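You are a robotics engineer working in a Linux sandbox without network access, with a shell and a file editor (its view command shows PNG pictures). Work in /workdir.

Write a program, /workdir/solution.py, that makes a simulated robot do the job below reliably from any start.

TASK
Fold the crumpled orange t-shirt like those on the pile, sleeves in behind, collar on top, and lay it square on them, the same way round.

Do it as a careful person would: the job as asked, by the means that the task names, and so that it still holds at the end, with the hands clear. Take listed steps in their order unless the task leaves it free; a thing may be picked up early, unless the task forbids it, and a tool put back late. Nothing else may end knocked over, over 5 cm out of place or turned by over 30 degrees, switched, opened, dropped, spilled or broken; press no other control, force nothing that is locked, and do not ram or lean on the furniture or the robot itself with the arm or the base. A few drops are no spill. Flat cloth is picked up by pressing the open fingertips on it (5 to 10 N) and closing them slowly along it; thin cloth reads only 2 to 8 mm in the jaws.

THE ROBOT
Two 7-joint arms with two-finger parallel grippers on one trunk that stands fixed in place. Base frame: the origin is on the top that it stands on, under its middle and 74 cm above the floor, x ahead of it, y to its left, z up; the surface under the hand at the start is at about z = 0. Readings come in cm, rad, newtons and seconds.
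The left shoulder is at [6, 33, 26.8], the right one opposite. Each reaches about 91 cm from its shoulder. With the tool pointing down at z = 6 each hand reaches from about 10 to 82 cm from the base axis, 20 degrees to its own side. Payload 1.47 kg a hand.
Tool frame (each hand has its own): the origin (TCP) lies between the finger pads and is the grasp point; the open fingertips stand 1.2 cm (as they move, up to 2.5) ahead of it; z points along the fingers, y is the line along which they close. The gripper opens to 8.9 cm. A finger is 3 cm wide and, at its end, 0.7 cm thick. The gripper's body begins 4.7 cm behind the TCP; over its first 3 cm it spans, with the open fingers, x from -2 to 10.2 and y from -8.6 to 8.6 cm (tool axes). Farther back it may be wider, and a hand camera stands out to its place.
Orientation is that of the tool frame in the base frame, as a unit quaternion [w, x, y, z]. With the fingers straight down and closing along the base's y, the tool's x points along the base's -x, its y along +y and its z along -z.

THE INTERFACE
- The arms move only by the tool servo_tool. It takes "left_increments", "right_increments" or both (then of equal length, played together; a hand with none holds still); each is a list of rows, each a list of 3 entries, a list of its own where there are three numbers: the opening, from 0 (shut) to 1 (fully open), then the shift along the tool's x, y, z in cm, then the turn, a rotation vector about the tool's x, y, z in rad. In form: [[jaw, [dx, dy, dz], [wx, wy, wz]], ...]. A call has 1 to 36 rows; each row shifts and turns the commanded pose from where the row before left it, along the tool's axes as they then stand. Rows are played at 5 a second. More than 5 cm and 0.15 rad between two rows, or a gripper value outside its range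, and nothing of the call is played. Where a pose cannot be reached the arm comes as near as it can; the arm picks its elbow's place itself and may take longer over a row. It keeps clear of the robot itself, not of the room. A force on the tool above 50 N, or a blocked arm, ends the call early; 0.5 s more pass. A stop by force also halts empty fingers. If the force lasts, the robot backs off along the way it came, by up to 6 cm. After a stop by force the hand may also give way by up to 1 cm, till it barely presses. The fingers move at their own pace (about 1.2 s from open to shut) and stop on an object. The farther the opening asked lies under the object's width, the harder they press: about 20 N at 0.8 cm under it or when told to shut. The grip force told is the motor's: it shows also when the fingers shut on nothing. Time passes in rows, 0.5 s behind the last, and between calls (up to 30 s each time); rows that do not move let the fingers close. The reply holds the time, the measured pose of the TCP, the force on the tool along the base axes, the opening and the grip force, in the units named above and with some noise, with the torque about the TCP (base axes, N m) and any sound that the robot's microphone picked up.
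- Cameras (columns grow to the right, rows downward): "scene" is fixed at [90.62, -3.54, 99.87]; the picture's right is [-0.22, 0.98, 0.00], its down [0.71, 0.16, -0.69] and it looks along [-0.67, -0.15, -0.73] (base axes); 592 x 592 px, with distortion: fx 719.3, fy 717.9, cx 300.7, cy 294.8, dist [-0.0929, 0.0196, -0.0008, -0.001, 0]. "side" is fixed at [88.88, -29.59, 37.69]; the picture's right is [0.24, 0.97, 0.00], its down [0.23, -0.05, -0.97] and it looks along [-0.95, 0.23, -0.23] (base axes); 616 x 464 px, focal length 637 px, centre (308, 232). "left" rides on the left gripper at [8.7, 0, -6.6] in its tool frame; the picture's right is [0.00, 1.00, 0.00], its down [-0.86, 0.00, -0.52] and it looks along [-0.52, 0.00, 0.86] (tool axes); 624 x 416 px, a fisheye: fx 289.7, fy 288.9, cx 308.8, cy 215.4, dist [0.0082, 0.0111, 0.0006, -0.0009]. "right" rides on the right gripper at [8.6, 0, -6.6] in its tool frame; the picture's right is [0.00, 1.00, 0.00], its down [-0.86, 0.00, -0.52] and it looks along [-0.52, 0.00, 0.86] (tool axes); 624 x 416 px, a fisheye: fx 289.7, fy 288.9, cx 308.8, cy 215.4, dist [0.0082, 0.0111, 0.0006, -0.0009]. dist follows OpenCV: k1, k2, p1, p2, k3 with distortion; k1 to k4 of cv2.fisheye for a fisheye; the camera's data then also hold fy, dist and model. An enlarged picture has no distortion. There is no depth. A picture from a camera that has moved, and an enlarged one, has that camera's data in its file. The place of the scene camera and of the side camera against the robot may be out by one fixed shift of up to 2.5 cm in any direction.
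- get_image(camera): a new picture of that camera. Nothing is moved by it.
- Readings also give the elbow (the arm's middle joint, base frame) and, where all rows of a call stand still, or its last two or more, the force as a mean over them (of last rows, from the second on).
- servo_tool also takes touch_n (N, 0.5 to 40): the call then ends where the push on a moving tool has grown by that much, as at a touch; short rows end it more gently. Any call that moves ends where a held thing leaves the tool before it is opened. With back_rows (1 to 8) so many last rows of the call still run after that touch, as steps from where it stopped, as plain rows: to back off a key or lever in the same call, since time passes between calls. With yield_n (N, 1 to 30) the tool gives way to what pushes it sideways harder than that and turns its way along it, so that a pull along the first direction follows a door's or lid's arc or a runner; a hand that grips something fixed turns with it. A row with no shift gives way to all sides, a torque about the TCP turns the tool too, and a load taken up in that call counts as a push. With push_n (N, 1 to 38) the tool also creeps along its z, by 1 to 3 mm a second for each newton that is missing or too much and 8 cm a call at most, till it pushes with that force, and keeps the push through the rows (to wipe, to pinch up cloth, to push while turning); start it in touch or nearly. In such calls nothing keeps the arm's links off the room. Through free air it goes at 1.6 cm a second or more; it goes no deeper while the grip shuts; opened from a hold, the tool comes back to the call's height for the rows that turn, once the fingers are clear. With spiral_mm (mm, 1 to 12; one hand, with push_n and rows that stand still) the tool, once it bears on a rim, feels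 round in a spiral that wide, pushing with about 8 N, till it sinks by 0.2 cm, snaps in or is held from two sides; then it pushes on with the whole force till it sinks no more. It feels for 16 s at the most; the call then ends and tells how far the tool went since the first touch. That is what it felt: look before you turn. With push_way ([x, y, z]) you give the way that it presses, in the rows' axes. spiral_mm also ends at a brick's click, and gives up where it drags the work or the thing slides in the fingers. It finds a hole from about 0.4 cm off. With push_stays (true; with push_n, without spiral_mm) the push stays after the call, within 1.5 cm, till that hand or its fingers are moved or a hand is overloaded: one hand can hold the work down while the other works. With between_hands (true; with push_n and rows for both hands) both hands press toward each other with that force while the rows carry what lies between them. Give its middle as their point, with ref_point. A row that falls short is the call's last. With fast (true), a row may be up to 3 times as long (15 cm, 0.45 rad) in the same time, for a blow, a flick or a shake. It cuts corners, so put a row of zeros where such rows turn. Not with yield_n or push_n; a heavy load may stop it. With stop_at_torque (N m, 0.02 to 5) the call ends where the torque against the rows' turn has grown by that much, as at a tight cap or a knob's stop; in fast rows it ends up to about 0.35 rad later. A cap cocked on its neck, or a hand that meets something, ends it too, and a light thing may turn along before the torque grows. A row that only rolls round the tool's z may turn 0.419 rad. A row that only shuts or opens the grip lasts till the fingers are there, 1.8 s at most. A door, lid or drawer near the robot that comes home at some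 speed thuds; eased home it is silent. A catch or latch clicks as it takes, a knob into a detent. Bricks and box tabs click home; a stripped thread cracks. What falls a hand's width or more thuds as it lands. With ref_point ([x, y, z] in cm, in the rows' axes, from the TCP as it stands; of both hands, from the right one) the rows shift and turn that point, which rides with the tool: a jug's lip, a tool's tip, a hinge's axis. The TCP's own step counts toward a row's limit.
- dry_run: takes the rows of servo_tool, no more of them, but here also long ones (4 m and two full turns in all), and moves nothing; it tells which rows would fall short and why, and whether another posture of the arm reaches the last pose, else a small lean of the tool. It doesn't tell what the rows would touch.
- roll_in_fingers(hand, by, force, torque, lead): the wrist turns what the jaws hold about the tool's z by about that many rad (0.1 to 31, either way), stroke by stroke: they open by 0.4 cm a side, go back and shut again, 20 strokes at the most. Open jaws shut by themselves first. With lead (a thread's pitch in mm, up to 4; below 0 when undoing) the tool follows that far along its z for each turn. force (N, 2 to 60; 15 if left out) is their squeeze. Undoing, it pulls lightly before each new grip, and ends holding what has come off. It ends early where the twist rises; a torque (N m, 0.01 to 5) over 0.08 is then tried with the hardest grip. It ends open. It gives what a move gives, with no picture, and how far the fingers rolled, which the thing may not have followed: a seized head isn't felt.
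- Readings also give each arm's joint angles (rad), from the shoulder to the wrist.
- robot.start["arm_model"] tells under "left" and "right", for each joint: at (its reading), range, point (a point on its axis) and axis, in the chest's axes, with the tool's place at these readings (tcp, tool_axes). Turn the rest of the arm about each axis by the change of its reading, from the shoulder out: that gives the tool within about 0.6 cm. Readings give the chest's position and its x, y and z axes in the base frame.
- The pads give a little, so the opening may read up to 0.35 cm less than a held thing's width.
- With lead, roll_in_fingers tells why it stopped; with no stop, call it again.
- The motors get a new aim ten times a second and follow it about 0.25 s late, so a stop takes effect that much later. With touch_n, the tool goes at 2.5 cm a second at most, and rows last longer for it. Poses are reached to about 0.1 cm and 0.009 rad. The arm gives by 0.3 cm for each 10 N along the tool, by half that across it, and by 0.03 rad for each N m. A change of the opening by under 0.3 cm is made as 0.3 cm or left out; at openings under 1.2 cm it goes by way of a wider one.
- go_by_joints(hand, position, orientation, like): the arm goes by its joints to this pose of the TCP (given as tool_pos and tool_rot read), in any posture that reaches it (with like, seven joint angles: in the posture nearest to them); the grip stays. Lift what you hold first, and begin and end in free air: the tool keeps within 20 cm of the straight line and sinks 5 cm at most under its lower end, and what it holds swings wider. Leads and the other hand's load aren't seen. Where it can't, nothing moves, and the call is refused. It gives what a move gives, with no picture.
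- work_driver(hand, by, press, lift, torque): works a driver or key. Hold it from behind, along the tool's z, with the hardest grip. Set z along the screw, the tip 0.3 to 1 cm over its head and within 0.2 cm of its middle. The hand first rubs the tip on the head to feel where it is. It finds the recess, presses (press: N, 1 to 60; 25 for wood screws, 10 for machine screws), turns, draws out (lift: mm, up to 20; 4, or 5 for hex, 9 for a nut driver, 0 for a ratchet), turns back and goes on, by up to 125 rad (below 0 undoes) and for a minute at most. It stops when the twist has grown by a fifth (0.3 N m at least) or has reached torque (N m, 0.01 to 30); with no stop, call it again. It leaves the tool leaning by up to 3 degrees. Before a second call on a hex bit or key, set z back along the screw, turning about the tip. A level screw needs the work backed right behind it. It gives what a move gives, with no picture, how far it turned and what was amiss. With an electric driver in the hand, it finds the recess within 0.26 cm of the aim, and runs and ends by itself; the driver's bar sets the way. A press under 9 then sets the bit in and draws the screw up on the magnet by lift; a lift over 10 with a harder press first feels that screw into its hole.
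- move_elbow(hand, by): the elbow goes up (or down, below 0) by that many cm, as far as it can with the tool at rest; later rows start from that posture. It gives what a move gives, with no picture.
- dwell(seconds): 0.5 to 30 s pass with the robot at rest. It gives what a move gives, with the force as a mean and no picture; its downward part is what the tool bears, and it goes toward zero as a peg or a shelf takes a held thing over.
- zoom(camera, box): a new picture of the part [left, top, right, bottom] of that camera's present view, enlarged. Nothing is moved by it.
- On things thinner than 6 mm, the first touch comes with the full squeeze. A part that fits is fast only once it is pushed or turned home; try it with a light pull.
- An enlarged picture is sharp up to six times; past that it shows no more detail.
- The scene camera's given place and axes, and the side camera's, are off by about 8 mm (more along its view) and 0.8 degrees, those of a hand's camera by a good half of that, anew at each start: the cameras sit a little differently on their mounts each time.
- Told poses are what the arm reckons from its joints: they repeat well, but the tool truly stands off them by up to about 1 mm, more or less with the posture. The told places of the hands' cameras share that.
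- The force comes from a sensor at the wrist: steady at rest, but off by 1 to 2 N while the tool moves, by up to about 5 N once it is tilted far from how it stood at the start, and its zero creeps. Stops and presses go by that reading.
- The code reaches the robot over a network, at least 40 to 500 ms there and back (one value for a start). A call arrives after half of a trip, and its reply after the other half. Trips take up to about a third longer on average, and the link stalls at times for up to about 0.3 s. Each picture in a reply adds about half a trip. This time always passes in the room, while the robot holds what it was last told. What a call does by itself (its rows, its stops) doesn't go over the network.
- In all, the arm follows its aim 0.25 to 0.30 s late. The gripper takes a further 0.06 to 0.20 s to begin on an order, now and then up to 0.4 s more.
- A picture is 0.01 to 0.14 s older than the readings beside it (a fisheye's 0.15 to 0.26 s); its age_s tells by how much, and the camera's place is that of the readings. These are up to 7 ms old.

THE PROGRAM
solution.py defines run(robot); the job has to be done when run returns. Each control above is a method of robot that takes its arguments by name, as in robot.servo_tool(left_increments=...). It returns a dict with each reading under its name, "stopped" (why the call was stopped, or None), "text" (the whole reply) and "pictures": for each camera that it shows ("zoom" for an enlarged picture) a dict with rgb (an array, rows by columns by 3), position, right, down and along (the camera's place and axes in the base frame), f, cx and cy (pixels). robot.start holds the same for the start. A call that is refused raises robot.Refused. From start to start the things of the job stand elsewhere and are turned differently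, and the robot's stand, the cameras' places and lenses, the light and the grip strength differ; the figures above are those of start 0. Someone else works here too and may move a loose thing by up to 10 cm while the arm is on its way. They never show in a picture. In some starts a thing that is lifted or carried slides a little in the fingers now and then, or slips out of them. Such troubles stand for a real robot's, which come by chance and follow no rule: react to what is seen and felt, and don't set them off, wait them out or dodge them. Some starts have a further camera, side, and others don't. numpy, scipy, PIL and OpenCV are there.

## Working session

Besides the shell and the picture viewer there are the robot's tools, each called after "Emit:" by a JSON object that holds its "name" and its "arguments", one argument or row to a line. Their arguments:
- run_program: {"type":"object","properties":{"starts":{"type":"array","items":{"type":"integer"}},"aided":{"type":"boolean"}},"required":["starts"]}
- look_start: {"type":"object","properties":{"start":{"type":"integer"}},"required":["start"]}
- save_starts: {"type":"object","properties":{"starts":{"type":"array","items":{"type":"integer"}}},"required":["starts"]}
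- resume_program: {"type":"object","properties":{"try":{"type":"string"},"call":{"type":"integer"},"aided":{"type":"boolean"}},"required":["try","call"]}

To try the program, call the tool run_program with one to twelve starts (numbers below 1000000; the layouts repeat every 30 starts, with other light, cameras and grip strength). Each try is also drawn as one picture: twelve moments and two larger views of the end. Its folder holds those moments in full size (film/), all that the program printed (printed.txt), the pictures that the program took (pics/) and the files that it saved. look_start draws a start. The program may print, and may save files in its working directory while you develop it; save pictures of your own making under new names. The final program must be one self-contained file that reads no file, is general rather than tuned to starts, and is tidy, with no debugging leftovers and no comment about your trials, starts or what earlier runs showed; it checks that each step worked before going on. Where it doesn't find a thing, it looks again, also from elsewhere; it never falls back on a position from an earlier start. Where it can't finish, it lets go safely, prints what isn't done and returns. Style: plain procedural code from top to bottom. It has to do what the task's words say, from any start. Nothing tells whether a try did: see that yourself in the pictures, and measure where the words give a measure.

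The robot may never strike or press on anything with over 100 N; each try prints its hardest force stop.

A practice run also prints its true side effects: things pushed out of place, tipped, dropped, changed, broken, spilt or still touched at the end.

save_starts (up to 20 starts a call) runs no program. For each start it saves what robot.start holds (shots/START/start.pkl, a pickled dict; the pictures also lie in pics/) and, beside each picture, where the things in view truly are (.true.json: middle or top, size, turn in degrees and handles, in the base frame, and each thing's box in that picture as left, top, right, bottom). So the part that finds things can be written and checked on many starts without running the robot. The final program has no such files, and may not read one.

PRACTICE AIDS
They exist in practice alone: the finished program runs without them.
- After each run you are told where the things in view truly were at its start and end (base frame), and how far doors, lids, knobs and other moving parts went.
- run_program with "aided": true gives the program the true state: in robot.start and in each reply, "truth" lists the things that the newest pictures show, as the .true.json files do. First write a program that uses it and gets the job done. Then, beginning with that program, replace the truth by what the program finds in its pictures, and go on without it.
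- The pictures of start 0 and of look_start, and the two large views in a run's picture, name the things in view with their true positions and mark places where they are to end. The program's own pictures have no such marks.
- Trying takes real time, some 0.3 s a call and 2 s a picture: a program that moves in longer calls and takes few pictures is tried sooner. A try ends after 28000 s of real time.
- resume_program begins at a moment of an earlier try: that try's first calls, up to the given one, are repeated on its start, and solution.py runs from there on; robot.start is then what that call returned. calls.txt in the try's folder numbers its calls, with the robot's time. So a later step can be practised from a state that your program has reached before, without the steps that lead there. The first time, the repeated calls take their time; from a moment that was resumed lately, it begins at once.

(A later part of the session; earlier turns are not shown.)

```bash
cd /workdir; cat dev/p1_motion.py
```

```text
import numpy as np
import cv2
from scipy import ndimage
from scipy.spatial import cKDTree
from scipy.spatial.transform import Rotation as Rot

# A pose is [x, y, z, yaw, lean x, lean y, jaw] in cm and degrees; x, y and z are those of the shut
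# fingertips. With no lean the fingers point straight down; the lean is the way that the wrist tips
# over. Yaw is not wrapped.
HANDS = ("left", "right")
SIDE = {"left": 1, "right": -1}
FINGERTIPS = np.array([0, 0, 2.45])  # in the tool frame, with the jaws half shut or more
FULL_OPENING = 8.9
FINGERS_DOWN = np.diag([-1.0, 1.0, -1.0])
# Balls that cover an arm which stands straight up: link, place from the shoulder, radius.
ARM_BALLS = np.array([
    (0, 0, 0, -24, 6), (0, 0, 0, -18, 4.8), (0, 0, 0, -12, 4.8), (1, 0, -1, -5, 5), (1, 0, -2, 0, 5),
    (2, 0, 8, 0, 5), (2, 0, 8, 8, 5), (2, 0, 2, 13, 5), (3, 0, 0, 19, 5), (3, 3, -4, 25, 5),
    (3, 5.2, -5, 29.3, 5), (4, 5.2, 5, 29.3, 5), (4, 2, 7, 35, 5), (4, -2.5, 7, 40, 4.5),
    (4, -2.5, 0, 42, 4.8), (5, -2.5, -1, 49, 4.6), (5, -2.5, -5, 56, 4), (5, -2.5, -6.5, 63.6, 4.2),
    (6, -2.5, 1, 63.6, 4.6), (6, -10.1, 0, 62, 4.6), (6, -10.1, 0, 68, 4.4)])
# Balls that cover a gripper, in the tool frame: place, shift along y when fully open, radius.
HAND_BALLS = np.array([
    (0, 0, -14, 0, 4.5), (0, 2.5, -9, 0, 4), (0, -2.5, -9, 0, 4), (-4.5, 0, -9, 0, 2.6), (5, 0, -10, 0, 2),
    (8.7, 0, -7.5, 0, 2.4), (0, 3, -4, 3.8, 1.8), (0, -3, -4, -3.8, 1.8), (0, 0.5, 0, 4.4, 1.5),
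    (0, -0.5, 0, -4.4, 1.5)])
RADII = np.r_[ARM_BALLS[:, 4], HAND_BALLS[:, 4]]
MAST = np.array([(0, 0, 1, 4.8), (1, 0, 9, 4), (-5, 0, 9, 3.5)] + [(-0.1 * z, 0, z, 2.5) for z in range(14, 95, 4)])
ROOM = 3.0  # cm that a route should leave to all obstacles

W = {}  # what is known at present: the robot, its last readings, the room


def learn_arms(start):
    """Works out each arm's joint axes in the posture where all joints read zero."""
    W["arm"] = {}
    for hand in HANDS:
        model = start["arm_model"][hand]
        axes = np.array(model["axis"], float)
        arm = {"axes": axes / np.linalg.norm(axes, axis=1, keepdims=True), "range": np.array(model["range"]),
               "points": np.array(model["point"]) + start["chest position"]}
        turns, shifts = link_frames(arm, -np.array(model["at"])[None])
        turns, shifts = turns[0], shifts[0]
        arm["points"] = np.einsum("kij,kj->ki", turns[:7], arm["points"]) + shifts[:7]
        arm["axes"] = np.einsum("kij,kj->ki", turns[:7], arm["axes"])
        arm["tcp"] = turns[7] @ (np.array(model["tcp"]) + start["chest position"]) + shifts[7]
        arm["tool"] = turns[7] @ np.array(model["tool_axes"]).T
        arm["tips"] = arm["tcp"] + arm["tool"] @ FINGERTIPS
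        W["arm"][hand] = arm


def link_frames(arm, q):
    """The turn and shift of every link for each row of joint angles."""
    turns, shifts = [np.tile(np.eye(3), (len(q), 1, 1))], [np.zeros((len(q), 3))]
    for k in range(7):
        cross = np.cross(np.eye(3), arm["axes"][k])
        angle = q[:, k, None, None]
        turn = np.eye(3) + np.sin(angle) * cross + (1 - np.cos(angle)) * (cross @ cross)
        shifts.append(shifts[-1] + np.einsum("nij,nj->ni", turns[-1], arm["points"][k] - turn @ arm["points"][k]))
        turns.append(turns[-1] @ turn)
    return np.stack(turns, 1), np.stack(shifts, 1)


def orientation(poses):
    poses = np.atleast_2d(poses)
    lean = np.radians(np.c_[-poses[:, 5], poses[:, 4], np.zeros(len(poses))])
    return Rot.from_rotvec(lean) * Rot.from_euler("z", poses[:, 3], degrees=True) * Rot.from_matrix(FINGERS_DOWN)


def tool_turn(hand):
    return Rot.from_quat(np.roll(W["now"][hand + "_tool_rot"], -1))


def joints(hand):
    return np.array(W["now"][hand + "_joint angles"], float)


def foot(hand):
    return W["arm"][hand]["points"][0, :2]


def pose_of(hand):
    """The measured pose, with the yaw counted on as far as the last joint is wound."""
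    turn = tool_turn(hand)
    place = W["now"][hand + "_tool_pos"] + turn.apply(FINGERTIPS)
    up = turn.apply([0, 0, -1])
    lean = up[:2] / max(np.hypot(*up[:2]), 1e-9) * np.degrees(np.arccos(np.clip(up[2], -1, 1)))
    across = Rot.from_rotvec(np.radians([lean[1], -lean[0], 0])).apply(turn.apply([0, 1, 0]))
    yaw = np.degrees(np.arctan2(-across[0], across[1]))
    reach = place[:2] + 27 * up[:2] - foot(hand)
    wound = np.degrees(np.arctan2(reach[1], reach[0]) + SIDE[hand] * joints(hand)[6]) + 180
    return np.r_[place, yaw + 360 * round((wound - yaw) / 360), lean, W["jaw"][hand]]


def follow(hand, q, paths):
    """Joint angles along each path as the servo picks them, and how far it misses each pose."""
    arm, q = W["arm"][hand], np.tile(q, (len(paths), 1))
    aims = orientation(paths.reshape(-1, 7)).as_matrix().reshape(*paths.shape[:2], 3, 3)
    turns, shifts = link_frames(arm, q)
    tips = turns[:, 7] @ arm["tips"] + shifts[:, 7]
    angles, misses = [], []
    for k in range(paths.shape[1]):
        for _ in range(2):
            axes = np.einsum("nkij,kj->nki", turns[:, :7], arm["axes"])
            points = np.einsum("nkij,kj->nki", turns[:, :7], arm["points"]) + shifts[:, :7]
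            twist = Rot.from_matrix(aims[:, k] @ (turns[:, 7] @ arm["tool"]).transpose(0, 2, 1)).as_rotvec()
            error = np.c_[(paths[:, k, :3] - tips) / 100, twist]
            jacobian = np.concatenate([np.cross(axes, tips[:, None] - points) / 100, axes], 2)
            gram = jacobian.transpose(0, 2, 1) @ jacobian + 1e-4 * np.eye(6)
            q = q + np.clip(jacobian @ np.linalg.solve(gram, error[..., None]), -0.5, 0.5)[..., 0]
            turns, shifts = link_frames(arm, q)
            tips = turns[:, 7] @ arm["tips"] + shifts[:, 7]
        angles.append(q)
        misses.append(np.linalg.norm(paths[:, k, :3] - tips, axis=1))
    return np.stack(angles, 1), np.stack(misses, 1)


def balls(hand, q, jaw):
    """The centres of the balls that cover arm and gripper, for each row of joint angles."""
    arm = W["arm"][hand]
    turns, shifts = link_frames(arm, q)
    link = np.r_[ARM_BALLS[:, 0], np.full(len(HAND_BALLS), 7)].astype(int)
    local = HAND_BALLS[:, :3] + jaw[:, None, None] * np.outer(HAND_BALLS[:, 3], [0, 1, 0])
    rest = np.concatenate([np.tile(ARM_BALLS[:, 1:4] + arm["points"][0], (len(q), 1, 1)),
                           local @ arm["tool"].T + arm["tcp"]], 1)
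    return np.einsum("nkij,nkj->nki", turns[:, link], rest) + shifts[:, link]


def gaps(a, a_radii, b, b_radii):
    """The least gap between two sets of balls."""
    squares = (a * a).sum(-1)[..., :, None] + (b * b).sum(-1)[..., None, :] - 2 * a @ np.swapaxes(b, -1, -2)
    return (np.sqrt(np.maximum(squares, 0)) - a_radii[:, None] - b_radii).min((-1, -2))


def room_for(hand, paths):
    """The balls at each pose of each path, and the room in cm that is left there to each limit and obstacle."""
    q, miss = follow(hand, joints(hand), paths)
    c = balls(hand, q.reshape(-1, 7), paths[..., 6].ravel()).reshape(*q.shape[:2], -1, 3)
    low, high = W["arm"][hand]["range"].T
    return c, np.stack([
        5 - 5 * miss,
        75 - np.linalg.norm(c[..., 19, :] - W["arm"][hand]["points"][0], axis=-1),
        25 * np.minimum(q - low, high - q).min(-1),
        np.minimum(gaps(c[..., 16:, :], RADII[16:], c[..., :8, :], RADII[:8]) - 1.3,
                   gaps(c[..., 21:, :], RADII[21:], c[..., 8:15, :], RADII[8:15])),
        gaps(c[..., 5:, :], RADII[5:], MAST[:, :3], MAST[:, 3]),
        np.minimum(c[..., 0] - RADII - W["walls"][0], W["walls"][1] - c[..., 0] - RADII + 1).min(-1),
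        2 * (c[..., 5:-2, 2] - RADII[5:-2]).min(-1),
        gaps(c[..., 5:-2, :], RADII[5:-2], W["things"][:, :3], W["things"][:, 3]) + 2], -1)


def spread(hand, routes, counts):
    """Fills in the poses between the corners of each route, from where the hand stands."""
    corners = np.concatenate([np.tile(pose_of(hand), (len(routes), 1, 1)), routes], 1)
    return np.concatenate([a[:, None] + (b - a)[:, None] * (np.arange(1, n + 1) / n)[:, None]
                           for a, b, n in zip(corners.transpose(1, 0, 2), routes.transpose(1, 0, 2), counts)], 1)


def leg_rows(routes, step, turn):
    """How many rows each leg of the routes takes at so many cm and degrees a row."""
    counts = 1
    for hand, options in routes.items():
        legs = np.diff(np.concatenate([np.tile(pose_of(hand), (len(options), 1, 1)), options], 1), axis=1)
        need = np.maximum(np.linalg.norm(legs[..., :3], axis=-1) / step, np.linalg.norm(legs[..., 3:6], axis=-1) / turn)
        counts = np.maximum(counts, np.ceil(need.max(0)).astype(int))
    return counts


def leeway(*spans):
    """Ways in which a route may be bent: one for each entry, of each corner, that has a span."""
    spans = np.array(spans, float)
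    return np.array([np.where(np.arange(spans.size) == k, spans.ravel(), 0).reshape(spans.shape)
                     for k in np.flatnonzero(spans)]).reshape(-1, *spans.shape)


def lack(rooms):
    return np.maximum(ROOM - rooms, 0).reshape(len(rooms), -1)


def bend(routes, ways, counts):
    """Bends both hands' routes, as little as it takes, till they leave room. Gives routes, room and their cost."""
    split = len(ways["left"])
    amounts, best = np.zeros(split + len(ways["right"])), None
    for attempt in range(9):
        bent, c, rooms = {}, {}, {}
        for hand, own in zip(HANDS, (amounts[:split], amounts[split:])):
            nudges = own + 0.05 * np.eye(len(own) + 1, len(own), -1)
            bent[hand] = routes[hand] + np.tensordot(nudges, ways[hand], 1)
            c[hand], rooms[hand] = room_for(hand, spread(hand, bent[hand], counts))
        lefts = np.r_[0:split + 1, np.zeros(len(amounts) - split, int)]
        rights = np.r_[np.zeros(split + 1, int), 1:len(amounts) - split + 1]
        apart = gaps(c["left"][lefts], RADII, c["right"][rights], RADII)[..., None] - 0.5
        both = np.concatenate([rooms["left"][lefts], rooms["right"][rights], apart], -1)
        room = both[0].min()
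        cost = 2 * max(ROOM - room, 0) + 0.1 * amounts @ amounts
        if best is None or cost < best[2]:
            best = {hand: bent[hand][0] for hand in HANDS}, room, cost
            W["explain"] = "it%d bend %.1f " % (attempt, amounts @ amounts) + " ".join("%s%s %.1f@%d" % ("LR="[k // 8], "reach stretch joints self mast walls table things".split()[k % 8] if k < 16 else "", both[0, :, k].min(), np.searchsorted(np.cumsum(counts), both[0, :, k].argmin() + 1)) for k in range(17) if both[0, :, k].min() < 2.2)  #DEV
        if room > ROOM - 0.7 or not len(amounts) or room < -25 + 4 * min(attempt, 5):
            break
        lacks = lack(both)
        slopes = (lacks[1:] - lacks[0]) / 0.05
        step = np.linalg.solve(slopes @ slopes.T + 0.6 * np.eye(len(amounts)), slopes @ lacks[0] + 0.2 * amounts)
        amounts = amounts - step / max(1, np.abs(step).max() / 0.8)
    return best


def choose(options):
    """Picks and bends a route for each hand, out of its list of (route, ways to bend it, cost)."""
    routes = {hand: np.array([option[0] for option in options[hand]], float) for hand in HANDS}
    counts = leg_rows(routes, 7, 30)
    c, costs = {}, {}
    for hand in HANDS:
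        c[hand], rooms = room_for(hand, spread(hand, routes[hand], counts))
        costs[hand] = lack(rooms).max(1) + [option[2] for option in options[hand]]
    crowding = np.array([lack(gaps(each, RADII, c["right"], RADII)).max(1) for each in c["left"]])
    totals, best = np.add.outer(costs["left"], costs["right"]) + 0.7 * crowding, None
    for k in np.argsort(totals, axis=None)[:3]:
        picks = {hand: options[hand][i] for hand, i in zip(HANDS, np.unravel_index(k, totals.shape))}
        picked = {hand: np.array(picks[hand][0], float) for hand in HANDS}
        bent, room, cost = bend(picked, {hand: picks[hand][1] for hand in HANDS},
                                leg_rows({hand: picked[hand][None] for hand in HANDS}, 7, 30))
        cost += sum(picks[hand][2] for hand in HANDS)
        if best is None or cost < best["cost"]:
            best = {"routes": bent, "room": room, "cost": cost}
            best["explain"] = W["explain"]  #DEV
        if best["room"] > ROOM - 1.2:
            break
    return best


def move(routes, step=4.6, turn=8.0, rows=1, **options):
    """Plays the hands' routes together, at least `rows` rows to a leg. False if the robot stopped short.

    Where cloth slips out of a hand, that is noted and the routes are played to their end."""
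    routes = {hand: np.array(route, float).reshape(1, -1, 7) for hand, route in routes.items()}
    counts = np.maximum(leg_rows(routes, step, turn), rows)
    paths = {hand: spread(hand, route, counts)[0] for hand, route in routes.items()}
    longest = 3 if options.get("fast") else 1
    done = 0
    while done < counts.sum():
        parts, increments = {hand: path[done:done + 36] for hand, path in paths.items()}, {}
        for hand, part in parts.items():
            turns = Rot.concatenate([tool_turn(hand), orientation(part)])
            places = np.vstack([pose_of(hand)[:3], part[:, :3]]) - turns.apply(FINGERTIPS)
            shifts = turns[:-1].inv().apply(np.diff(places, axis=0))
            twists = (turns[:-1].inv() * turns[1:]).as_rotvec()
            shifts[0] *= min(1, 4.95 * longest / max(np.linalg.norm(shifts[0]), 1e-9))
            twists[0] *= min(1, 0.149 * longest / max(np.linalg.norm(twists[0]), 1e-9))
            increments[hand + "_increments"] = [[float(np.clip(jaw, 0, 1)), s.tolist(), t.tolist()]
                                                for jaw, s, t in zip(part[:, 6], shifts, twists)]
        W["now"] = W["robot"].servo_tool(**increments, **options)
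        why = W["now"]["stopped"]
        off = sum(np.linalg.norm(part[:, :3] - pose_of(hand)[:3], axis=1) for hand, part in parts.items())
        last = int(np.argmin(off)) if why else len(off) - 1
        W["jaw"].update({hand: float(part[last, 6]) for hand, part in parts.items()})
        note_reply(paths)  #DEV
        if why and "left the tool" in why:
            W["slipped"] = True
        elif why or (off[last] > 2.5 and "push_n" not in options):
            return False
        done += last + 1
    return True


def changed(pose, **parts):
    """A copy of the pose with some of xy, z, yaw, lean and jaw replaced."""
    pose = np.array(pose, float)
    for name, where in (("xy", slice(0, 2)), ("z", 2), ("yaw", 3), ("lean", slice(4, 6)), ("jaw", 6)):
        if name in parts:
            pose[where] = parts[name]
    return pose


def heading(degrees):
    return np.array([np.cos(np.radians(degrees)), np.sin(np.radians(degrees))])


def bearing(vector):
    return np.degrees(np.arctan2(vector[1], vector[0]))


def unit(vector):
    return np.asarray(vector, float) / max(np.linalg.norm(vector), 1e-9)


def normal(vector):
    return np.array([-vector[1], vector[0]])
```

```bash
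cd /workdir; cat dev/p2_view.py
```

```text
CELL = 0.25  # cm to a cell of the map of the table; rows run along x, columns along y
MAP_FROM = np.array([-25.0, -80.0])
MAP_SHAPE = (400, 640)
PLACES = MAP_FROM + CELL * np.indices(MAP_SHAPE).transpose(1, 2, 0)
HEM_WIDTH, SLEEVE_SPAN, SHIRT_LENGTH = 33.0, 51.0, 45.2  # of the shirt as it lies flat
FOLDED = (21.3, 23.6)  # about the width and length of a folded shirt
PRINT_MARGINS = (14.5, 10.6, 7.4, 10.6)  # from the middle of its print to the collar, a side, the fold and a side
BODY_ROWS = np.arange(3.0, 20.0, 2)  # distances from the hem at which the body's sides are clear of the sleeves


def take_picture(camera):
    reply = W["robot"].get_image(camera=camera)
    W["truth"] = reply.get("truth")  #DEV
    return reply["pictures"][camera]


def top_view(picture, height):
    """A hand camera's picture as a map of the level at that height, and the cells that it shows."""
    offset = np.dstack([PLACES, np.full(MAP_SHAPE, height)]) - picture["position"]
    x, y, z = offset @ picture["right"], offset @ picture["down"], offset @ picture["along"]
    radius = np.hypot(x, y) + 1e-9
    angle = np.arctan2(radius, z)
    scale = angle * np.polyval(np.r_[picture["dist"][::-1], 1], angle ** 2) / radius
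    columns, rows = picture["cx"] + picture["f"] * x * scale, picture["cy"] + picture["fy"] * y * scale
    rgb = np.ascontiguousarray(picture["rgb"])
    view = cv2.remap(rgb, columns.astype(np.float32), rows.astype(np.float32), cv2.INTER_LINEAR)
    seen = (angle < 1.04) & (rows > 1) & (rows < len(rgb) - 2) & (columns > 1) & (columns < rgb.shape[1] - 2)
    view = cv2.GaussianBlur(view.astype(np.float32), (0, 0), 0.7) + 1
    pale = seen & (view[..., 2] > 0.6 * view[..., 0]) & (PLACES[..., 0] < 48)
    bright = view[pale].sum(1) > np.median(view[pale].sum(1))
    return view / np.median(view[pale][bright], axis=0), seen


def orange(view):
    red, green, blue = view.transpose(2, 0, 1)
    return (green < 0.7 * red) & (blue < 0.6 * red) & (red > 0.15)


def depth_in(mask):
    """How far each cell lies inside the mask, in cm; below zero outside."""
    inside, outside = (cv2.distanceTransform(m.astype(np.uint8), cv2.DIST_L2, 0) for m in (mask, ~mask))
    return CELL * np.where(mask, inside - 0.5, 0.5 - outside)


def value_at(field, places):
    cells = (np.asarray(places, float) - MAP_FROM) / CELL
    return ndimage.map_coordinates(field, np.moveaxis(cells, -1, 0), order=1, mode="nearest")


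def blobs(mask, least):
    """The connected parts of a mask that cover at least so many square cm, the largest first."""
    labels, count = ndimage.label(mask)
    areas = np.bincount(labels.ravel(), minlength=count + 1)[1:] * CELL ** 2
    return [labels == k + 1 for k in np.argsort(-areas) if areas[k] >= least]


def box_of(mask, along=None):
    """Middle, direction, width and length of the smallest rectangle round a mask, and how full it is."""
    points = PLACES[mask].astype(np.float32)
    middle, (length, width), angle = cv2.minAreaRect(points)
    way = heading(angle)
    if width > length if along is None else abs(way @ along) < 0.707:
        way, width, length = normal(way), length, width
    if along is not None and way @ along < 0:
        way = -way
    width, length = width + CELL, length + CELL
    return {"middle": np.array(middle), "along": way, "width": width, "length": length,
            "fill": len(points) * CELL ** 2 / (width * length)}


def beyond_box(box, places):
    """How far places lie outside a rectangle; below zero inside."""
    offset = places - box["middle"]
    return np.maximum(np.abs(offset @ box["along"]) - box["length"] / 2,
                      np.abs(offset @ normal(box["along"])) - box["width"] / 2)


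def find_table_end(views):
    """Where the table ends ahead, and whether a board stands there rather than the grey floor lying beyond."""
    x, middle = PLACES[:, 0, 0], np.abs(PLACES[0, :, 1]) < 24
    bare = np.hstack([np.where((view[..., 1:2] < 0.58 * view[..., :1]), 1.0, view)[:, middle] for view, _ in views])
    profile = np.log(np.median(bare, axis=1))
    steps = np.abs(ndimage.gaussian_filter1d(profile, 2, axis=0, order=1)).sum(1) * ((x > 40) & (x < 71))
    end = np.argmax(steps > 0.6 * steps.max())
    end += np.argmax(steps[end:end + 8])
    red, _, blue = np.median(profile[end + 4:end + 16], axis=0)
    return x[end], red - blue > 0.3


def find_print(view, seen, near=None):
    """The rectangle of a whole white print that lies on orange cloth, or None."""
    cloth = orange(view) & seen
    holes = ndimage.binary_fill_holes(cloth) & ~cloth
    for hole in blobs(holes, 60):
        box = box_of(hole)
        if box["fill"] > 0.82 and box["length"] < 14 and (near is None or np.linalg.norm(box["middle"] - near) < 14):
            return box
    return None


def find_clutter(views):
    """Places round the rims of dark things, such as a basket, that stand on the table near the work."""
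    dark = np.all([(view.max(2) < 0.62) & ~ndimage.binary_fill_holes(orange(view)) & seen for view, seen in views], 0)
    dark &= (PLACES[..., 0] > 12) & (PLACES[..., 0] < min(W["end"] - 2, 50)) & (np.abs(PLACES[..., 1]) < 44)
    places = [np.zeros((0, 2))]
    for part in blobs(ndimage.binary_opening(dark, iterations=3), 60):
        low, high = PLACES[part].min(0) + 3, PLACES[part].max(0) - 3
        grid = np.mgrid[low[0]:high[0]:6j, low[1]:high[1]:3j]
        places.append(grid.reshape(2, -1).T)
    return np.vstack(places)


def white_holes(view, cloth):
    """The cells of white that orange cloth surrounds."""
    return ndimage.binary_fill_holes(cloth) & ~cloth & (view[..., 2] > 0.55 * view[..., 0])


def find_cloth(views):
    """The shirt's silhouette from both hands' views, with its outline and how much of the print shows."""
    fields, weights, holes = [], [], []
    for view, seen in views:
        cloth = orange(view) & seen & (PLACES[..., 0] < W["end"] + (-0.5 if W["board"] else 3))
        cloth = ndimage.binary_opening(cloth & (beyond_box(W["pile"], PLACES) > 0.6), iterations=1)
        holes.append(white_holes(view, cloth))
        fields.append(np.clip(depth_in(ndimage.binary_fill_holes(cloth)), -4, 4))
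        weights.append(np.clip(depth_in(seen), 0.001, 2))
    field = np.average(fields, axis=0, weights=weights)
    parts = blobs((field > 0) & (beyond_box(W["pile"], PLACES) > 0.6), 60)
    clear = [(part & (beyond_box(W["pile"], PLACES) > 6) & (np.abs(PLACES[..., 1]) < 42)).sum() for part in parts]
    if not parts or max(clear) * CELL ** 2 < 40:
        return None
    mask = ndimage.binary_fill_holes(parts[int(np.argmax(clear))])
    contour = max(cv2.findContours(mask.astype(np.uint8), cv2.RETR_EXTERNAL, cv2.CHAIN_APPROX_NONE)[0], key=len)
    outline = ndimage.gaussian_filter1d(MAP_FROM + CELL * contour[:, 0, ::-1], 1.5, axis=0, mode="wrap")
    normals = np.roll(outline, -3, 0) - np.roll(outline, 3, 0)
    normals = np.c_[normals[:, 1], -normals[:, 0]] / (np.linalg.norm(normals, axis=1, keepdims=True) + 1e-9)
    normals *= np.sign(np.sum((outline - outline.mean(0)) * normals))
    known = depth_in(views[0][1] | views[1][1])
    real = (value_at(known, outline) > 0.8) & (outline[:, 0] < W["end"] - 0.8)
    return {"mask": mask, "depth": depth_in(mask), "area": mask.sum() * CELL ** 2, "middle": PLACES[mask].mean(0),
            "outline": (outline + 0.5 * CELL * normals)[real],
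            "print": min((hole & mask).sum() for hole in holes) * CELL ** 2}


def find_corners(cloth):
    """The silhouette's jutting corners: place, the way into the cloth, and the share of a disc that cloth fills."""
    inside = PLACES[cloth["mask"]][::3]
    tree, corners = cKDTree(inside), []
    shares = 3 * CELL ** 2 * tree.query_ball_point(cloth["outline"], 4.5, return_length=True) / (np.pi * 4.5 ** 2)
    for k in np.argsort(shares):
        tip = cloth["outline"][k]
        if shares[k] < 0.43 and all(np.linalg.norm(tip - other[0]) > 5 for other in corners):
            corners.append((tip, unit(inside[tree.query_ball_point(tip, 4.5)].mean(0) - tip), shares[k]))
    return corners


def edge_along(depth, start, way):
    """How far a silhouette reaches from a place inside it along a direction."""
    steps = np.arange(0, 60, 0.1)
    return steps[np.argmax(value_at(depth, start + steps[:, None] * way) < 0)]


def way_into(cloth, a, b):
    """The direction square to the line from a to b in which most of the cloth lies."""
    way = normal(unit(a - b))
    return way if (cloth["middle"] - a) @ way > 0 else -way


def find_hems(cloth, corners):
    """Pairs of square corners with a straight edge between them, as (misfit, a, b); the likeliest hem comes first."""
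    hems = []
    for k, (a, _, a_share) in enumerate(corners):
        for b, _, b_share in corners[:k]:
            width, along = np.linalg.norm(a - b), way_into(cloth, a, b)
            if cloth["area"] < 780 or not 22 < width < 38 or max(a_share, b_share) > 0.39:
                continue
            edge = np.abs(value_at(cloth["depth"], np.linspace(a, b, 20))).mean()
            sides = sum(abs(value_at(cloth["depth"], tip + np.arange(2, 11)[:, None] * along).mean()) for tip in (a, b))
            hems.append((edge + 0.4 * sides + abs(width - HEM_WIDTH) / (12 if cloth["area"] > 1050 else 6), a, b))
    return sorted(hems, key=lambda hem: hem[0])


def side_edges(cloth, shirt, sign, rows):
    """How far the cloth reaches to one side of the shirt's middle line, at some distances from its hem."""
    across = sign * normal(shirt["along"])
    return np.array([edge_along(cloth["depth"], shirt["hem"] + row * shirt["along"], across) for row in rows])


def extent(cloth, origin, way):
    return ((PLACES[cloth["mask"]] - origin) @ way).max()


def measure_flat(cloth, a, b):
    """The middle line of a shirt that lies flat with its hem from a to b and both sleeves out; None if it doesn't."""
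    shirt = {"hem": (a + b) / 2, "along": way_into(cloth, a, b)}
    for _ in range(3):
        length = extent(cloth, shirt["hem"], shirt["along"])
        rows = np.r_[BODY_ROWS, length - 6, length - 5]
        left, right = (side_edges(cloth, shirt, sign, rows) for sign in (1, -1))
        slope, offset = np.polyfit(rows, (left - right) / 2, 1)
        across = normal(shirt["along"])
        shirt = {"hem": shirt["hem"] + offset * across, "along": unit(shirt["along"] + slope * across)}
    sleeves = [extent(cloth, shirt["hem"], sign * across) for sign in (1, -1)]
    body = np.r_[left[:-2], right[:-2]]
    log("  flat? area %d length %.1f sleeves %s left %s right %s" % (cloth["area"], length, np.round(sleeves, 1), left.round(1), right.round(1)))  #DEV
    if (cloth["area"] < 1340 or not 39 < length < 48 or min(sleeves) < 20.5 or min(left[-2], right[-2]) < 13
            or np.abs(body - HEM_WIDTH / 2).max() > 3):
        return None
    return dict(shirt, length=length, half=np.median(body))


def measure_pile(pictures, near):
    """The pile's rectangle, with `along` toward the collar, its top and its print, from two pictures; or None."""
    marks = [find_print(*top_view(picture, 3), near) for picture in pictures]
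    if None in marks:
        return None
    rays = [(picture["position"][:2] - mark["middle"]) / (picture["position"][2] - 3)
            for picture, mark in zip(pictures, marks)]
    rise = (marks[0]["middle"] - marks[1]["middle"]) @ (rays[1] - rays[0]) / np.sum((rays[1] - rays[0]) ** 2)
    mark = (marks[0]["middle"] + marks[1]["middle"] + rise * (rays[0] + rays[1])) / 2
    solid = np.all([ndimage.binary_fill_holes(orange(top_view(picture, 3 + rise)[0])) for picture in pictures], 0)
    ways = [heading(bearing(marks[0]["along"]) + turn) for turn in (0, 90, 180, 270)]
    reaches = np.array([edge_along(depth_in(solid), mark, way) for way in ways])
    misfits = [np.minimum(np.abs(np.roll(reaches, -k) - PRINT_MARGINS), 4).sum() for k in range(4)]
    along = ways[int(np.argmin(misfits))]
    rough = {"middle": mark + 4.1 * along, "along": along, "width": FOLDED[0], "length": FOLDED[1]}
    parts = blobs(solid & (beyond_box(rough, PLACES) < 4), 300)
    if min(misfits) > 9 or not parts:
        return None
    return dict(box_of(parts[0], along), top=3 + rise, mark=mark, rough=rough)
```

```bash
cd /workdir; cat dev/p3_hands.py
```

```text
LOOK = {"left": np.array([36, 15, 43.5, 0, 16, 0, 1.0]), "right": np.array([36, -15, 43.5, 360, 16, 0, 1.0])}
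PARK = {"left": np.array([36, 42, 34, 20, 0, 0, 1.0]), "right": np.array([36, -42, 34, 340, 0, 0, 1.0])}
LOOK_POSTURE = [0.45, -0.1, 0, 1.45, 0.1, 2.0, -2.66]
LEAN_CHANGES = np.mgrid[-50:51:5, -50:51:5].reshape(2, -1).T
# How far the entries of a route's corner may be changed to make room.
FIXED, LEANING, FREE = (0,) * 7, (0, 0, 0, 0, 15, 15, 0), (8, 8, 4, 50, 25, 25, 0)


def upward(leans):
    """The direction from the fingertips to the wrist."""
    angles = np.radians(np.linalg.norm(leans, axis=-1, keepdims=True))
    return np.concatenate([np.radians(leans) * np.sinc(angles / np.pi), np.cos(angles)], -1)


def easy_lean(hand, tips, lean):
    """The lean nearest to the wanted one that keeps the wrist within reach and off foot, mast and board."""
    leans = np.asarray(lean, float) + LEAN_CHANGES
    wrists = tips + 28.5 * upward(leans)
    reach = wrists - W["arm"][hand]["points"][0]
    strains = [25 - np.hypot(reach[:, 0], reach[:, 1]), np.linalg.norm(reach, axis=1) - 67,
               13 - np.hypot(wrists[:, 0] + 3, wrists[:, 1]), wrists[:, 0] + 10 - W["walls"][1],
               np.linalg.norm(leans, axis=1) - 55]
    return leans[np.argmin(np.linalg.norm(LEAN_CHANGES, axis=1) + 20 * np.maximum(strains, 0).sum(0))]


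def raised(pose, by):
    return changed(pose, z=pose[2] + by)


def grip_at(edge, inward, opening, height=0.0, margin=0.5):
    """A pinch across an edge: the outer finger comes down just inside it, the inner one stays put in closing."""
    return {"start": edge + (margin + opening / 2) * inward, "end": edge + (margin + opening) * inward,
            "way": inward, "opening": opening, "height": height}


def grip_round(place, way, opening):
    """A pinch that closes evenly on a place."""
    return {"start": place, "end": place, "way": way, "opening": opening, "height": 0.3}


def swivelled(grip, angle):
    """The same pinch with its closing direction turned."""
    way = heading(bearing(grip["way"]) + angle)
    return dict(grip, way=way, end=grip["start"] + np.linalg.norm(grip["end"] - grip["start"]) * way)


def station_poses(hand, stations, yaw):
    """Poses with shut jaws for stations [x, y, z, turn from the yaw, wanted lean x, lean y]."""
    return [np.r_[s[:3], yaw + s[3], easy_lean(hand, s[:3], s[4:]), 0] for s in np.array(stations, float)]


def grip_routes(hand, grip, stations):
    """Ways to come down on a grip, shut the jaws and take the cloth through the stations."""
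    carried, options = np.array(station_poses(hand, stations, 0)), []
    for yaw in (bearing(grip["way"]) - 90) % 180 + np.array([-180, 0, 180, 360]):
        if abs(yaw - bearing(grip["start"] - foot(hand)) - 180) > 200:
            continue
        tilt = np.zeros((1, 4 + len(carried), 7))
        tilt[0, 1:4, 4:6] = 10 * heading(yaw)
        ways = np.concatenate([leeway(FREE, LEANING, FIXED, FIXED, *[LEANING] * len(carried)), tilt])
        lean = easy_lean(hand, np.r_[grip["start"], 0], (0, 0)) @ heading(yaw) * heading(yaw)
        down = np.r_[grip["start"], grip["height"] + 0.8, yaw, lean, grip["opening"] / FULL_OPENING]
        over, shut = raised(down, 9), changed(down, xy=grip["end"], jaw=0)
        between = (pose_of(hand) + over) / 2
        for cost, via in ((0, between), (0.1, changed(between, xy=(36, 22 * SIDE[hand]), z=32, yaw=yaw, lean=0))):
            options.append((np.vstack([via, over, down, shut, carried + [0, 0, 0, yaw, 0, 0, 0]]), ways,
                            cost + lean @ lean / 600))
    return options


def aside_routes(hand, count):
    """Ways for a hand that has nothing to do: staying where it is, or going out of the way."""
    return [([pose] * count, leeway(*[FIXED] * count), cost) for pose, cost in ((pose_of(hand), 0), (PARK[hand], 0.1))]


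def plan(grips, stations, cost=0.0):
    """The best routes for the hands that have a grip; a hand with none keeps out of the way."""
    count = 4 + len(next(iter(stations.values())))
    chosen = choose({hand: grip_routes(hand, grips[hand], stations[hand]) if hand in grips
                     else aside_routes(hand, count) for hand in HANDS})
    log("  plan %s room %.1f cost %.1f" % (list(grips), chosen["room"], chosen["cost"] + cost), chosen["explain"], "tilts", [int(np.hypot(*chosen["routes"][h][2, 4:6])) for h in grips])  #DEV
    return dict(chosen, grips=grips, cost=chosen["cost"] + cost)


def best_plan(tries):
    """The cheapest plan that leaves room, out of tries (cost, grips, stations), or None. Missed grips cost extra."""
    best = None
    tries = [(cost + 3 * sum(hand in grips and np.linalg.norm(grips[hand]["start"] - place) < 3
                             for hand, place in W["missed"]), grips, stations) for cost, grips, stations in tries]
    for cost, grips, stations in sorted(tries, key=lambda each: each[0])[:20]:
        if best and best["cost"] < cost + 1.5:
            break
        chosen = plan(grips, stations, cost)
        if chosen["room"] > 0.3 and (best is None or chosen["cost"] < best["cost"]):
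            best = chosen
    return best


def plan_on(stations):
    """Routes that take the hands, as they stand, through further stations."""
    chosen = choose({hand: [(station_poses(hand, stations[hand], pose_of(hand)[3]),
                             leeway(*[LEANING] * len(stations[hand])), 0)] for hand in HANDS})
    log("  plan on %.1f" % chosen["room"], chosen["explain"])  #DEV
    return chosen


def holding(hand):
    return W["jaw"][hand] < 0.05 and W["now"][hand + "_finger_gap"] > 0.13


def come_down(routes, hands):
    """Sets the open fingertips just over the cloth. False if they don't get there."""
    corner = {hand: 1.5 * np.sin(np.radians(np.hypot(*routes[hand][2, 4:6]))) for hand in hands}
    return (move({hand: routes[hand][:2] for hand in HANDS}, step=9, turn=16, fast=True) and
            move({hand: [raised(routes[hand][2], corner[hand] + by) for by in (1.5, 0)] for hand in hands}, step=4))


def pinch(chosen):
    """Presses the open fingertips on the cloth and closes them along it. True if all the hands have cloth."""
    routes, hands = chosen["routes"], list(chosen["grips"])
    W["slipped"] = False
    if come_down(routes, hands):
        move({hand: pose_of(hand) for hand in hands}, rows=3, push_n=7)
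        closing = {}
        for hand in hands:
            down, shut = pose_of(hand), routes[hand][3]
            shares = np.linspace(0, 1 - 1.4 / FULL_OPENING / routes[hand][2][6], P["closing"] + 1)[1:]
            shift = np.r_[(shut - routes[hand][2])[:2], 0, 0, 0, 0, -down[6]]
            closing[hand] = [down + share * shift + [0.01 * k, 0, 0, 0, 0, 0, 0]
                             for k, share in enumerate(np.r_[shares, 1, 1, 1], 1)]
        move(closing, push_n=7)
    empty = [(hand, chosen["grips"][hand]["start"]) for hand in hands if not holding(hand)]
    W["missed"] = W["missed"] + empty if empty else []
    return not empty


def carry(chosen, first, last=None, **pace):
    """Takes the cloth through some of the plan's stations."""
    return move({hand: chosen["routes"][hand][4:][first:last] for hand in chosen["grips"]}, **pace)


def let_go(hands, wipe=(0, 0)):
    """Opens the jaws and lifts them off the cloth, stroking its edge flat along `wipe` on the way."""
    options, steps = {}, ((0.2, 0), (0.45, 0), (0.7, 0.1), (0.9, 0.5), (1, 1.8), (1, 4.5), (1, 8))
    for hand in HANDS:
        here = changed(pose_of(hand), jaw=max(W["jaw"][hand], P["release"]))
        route = [here + np.r_[share * np.asarray(wipe), rise, 0, 0, 0, 0] for share, rise in steps]
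        ways = np.zeros((2, len(steps), 7))
        ways[0, :, 4] = ways[1, :, 5] = [0, 0, 0, 3, 6, 10, 15]
        options[hand] = [(route, ways, 0)] if hand in hands else aside_routes(hand, len(steps))[:1]
    chosen = choose(options)
    log("  plan release %.1f" % chosen["room"], chosen["explain"])  #DEV
    move({hand: chosen["routes"][hand] for hand in hands})


def go_look():
    """Brings both hands to where their cameras overlook the table."""
    for _ in range(3):
        options = {}
        for hand in HANDS:
            here, goal, side = pose_of(hand), LOOK[hand], SIDE[hand]
            middle = (here + goal) / 2
            firsts = [changed((3 * here + goal) / 4, z=max(here[2], 18)), changed(here, xy=(36, 20 * side), z=24, lean=0),
                      changed(here, xy=(30, 52 * side), z=26, lean=0)]
            seconds = [middle, changed(middle, xy=(36, 20 * side), z=32), changed(goal, xy=(36, 35 * side), z=30)]
            options[hand] = [([a, b, goal], leeway(FREE, FREE, FIXED), 0.1 * (i + j))
                             for i, a in enumerate(firsts) for j, b in enumerate(seconds)]
        chosen = choose(options)
        log("  back %.1f" % chosen["room"], chosen["explain"])  #DEV
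        if move(chosen["routes"], step=9, turn=18, fast=True):
            break
    for hand in HANDS:
        if abs(joints(hand)[2]) > 0.25 or np.linalg.norm(pose_of(hand) - LOOK[hand]) > 6:
            turn = orientation(LOOK[hand])[0]
            try:
                W["now"] = W["robot"].go_by_joints(
                    hand=hand, position=(LOOK[hand][:3] - turn.apply(FINGERTIPS)).tolist(),
                    orientation=np.roll(turn.as_quat(), 1).tolist(), like=LOOK_POSTURE)
            except W["robot"].Refused:
                pass


def look():
    go_look()
    return [top_view(take_picture(hand), 0.5) for hand in HANDS]


def look_at_pile(near):
    """Takes two pictures from above a place and measures the pile there; None if there is none."""
    hand, other = HANDS if near[1] > 0 else HANDS[::-1]
    options = []
    for yaw in range(-60, 421, 30):
        way = heading(yaw)
        a, b = (np.r_[near + 6 * way + k * normal(way), 37, yaw, 16 * way, 1] for k in (6, -6))
        via = changed((pose_of(hand) + a) / 2, xy=(36, 0.8 * near[1]))
        options.append(([via, a, b], leeway(FREE, FIXED, FIXED), abs(yaw - pose_of(hand)[3]) / 200))
    chosen = choose({hand: options, other: aside_routes(other, 3)})
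    log("  pile look %.1f" % chosen["room"], chosen["explain"], chosen["routes"][hand][1].round())  #DEV
    pictures = []
    for legs in (slice(0, 2), slice(2, 3)):
        routes = {each: chosen["routes"][each][legs] for each in HANDS}
        if chosen["room"] < 0 or not move(routes, step=9, turn=18, fast=True):
            return None
        W["now"] = W["robot"].dwell(seconds=0.5)
        pictures.append(take_picture(hand))
    pile = measure_pile(pictures, near)
    log("pile", pile)  #DEV
    keep("pile", show(top_view(pictures[0], pile["top"] if pile else 4)[0], near))  #DEV
    return pile
```

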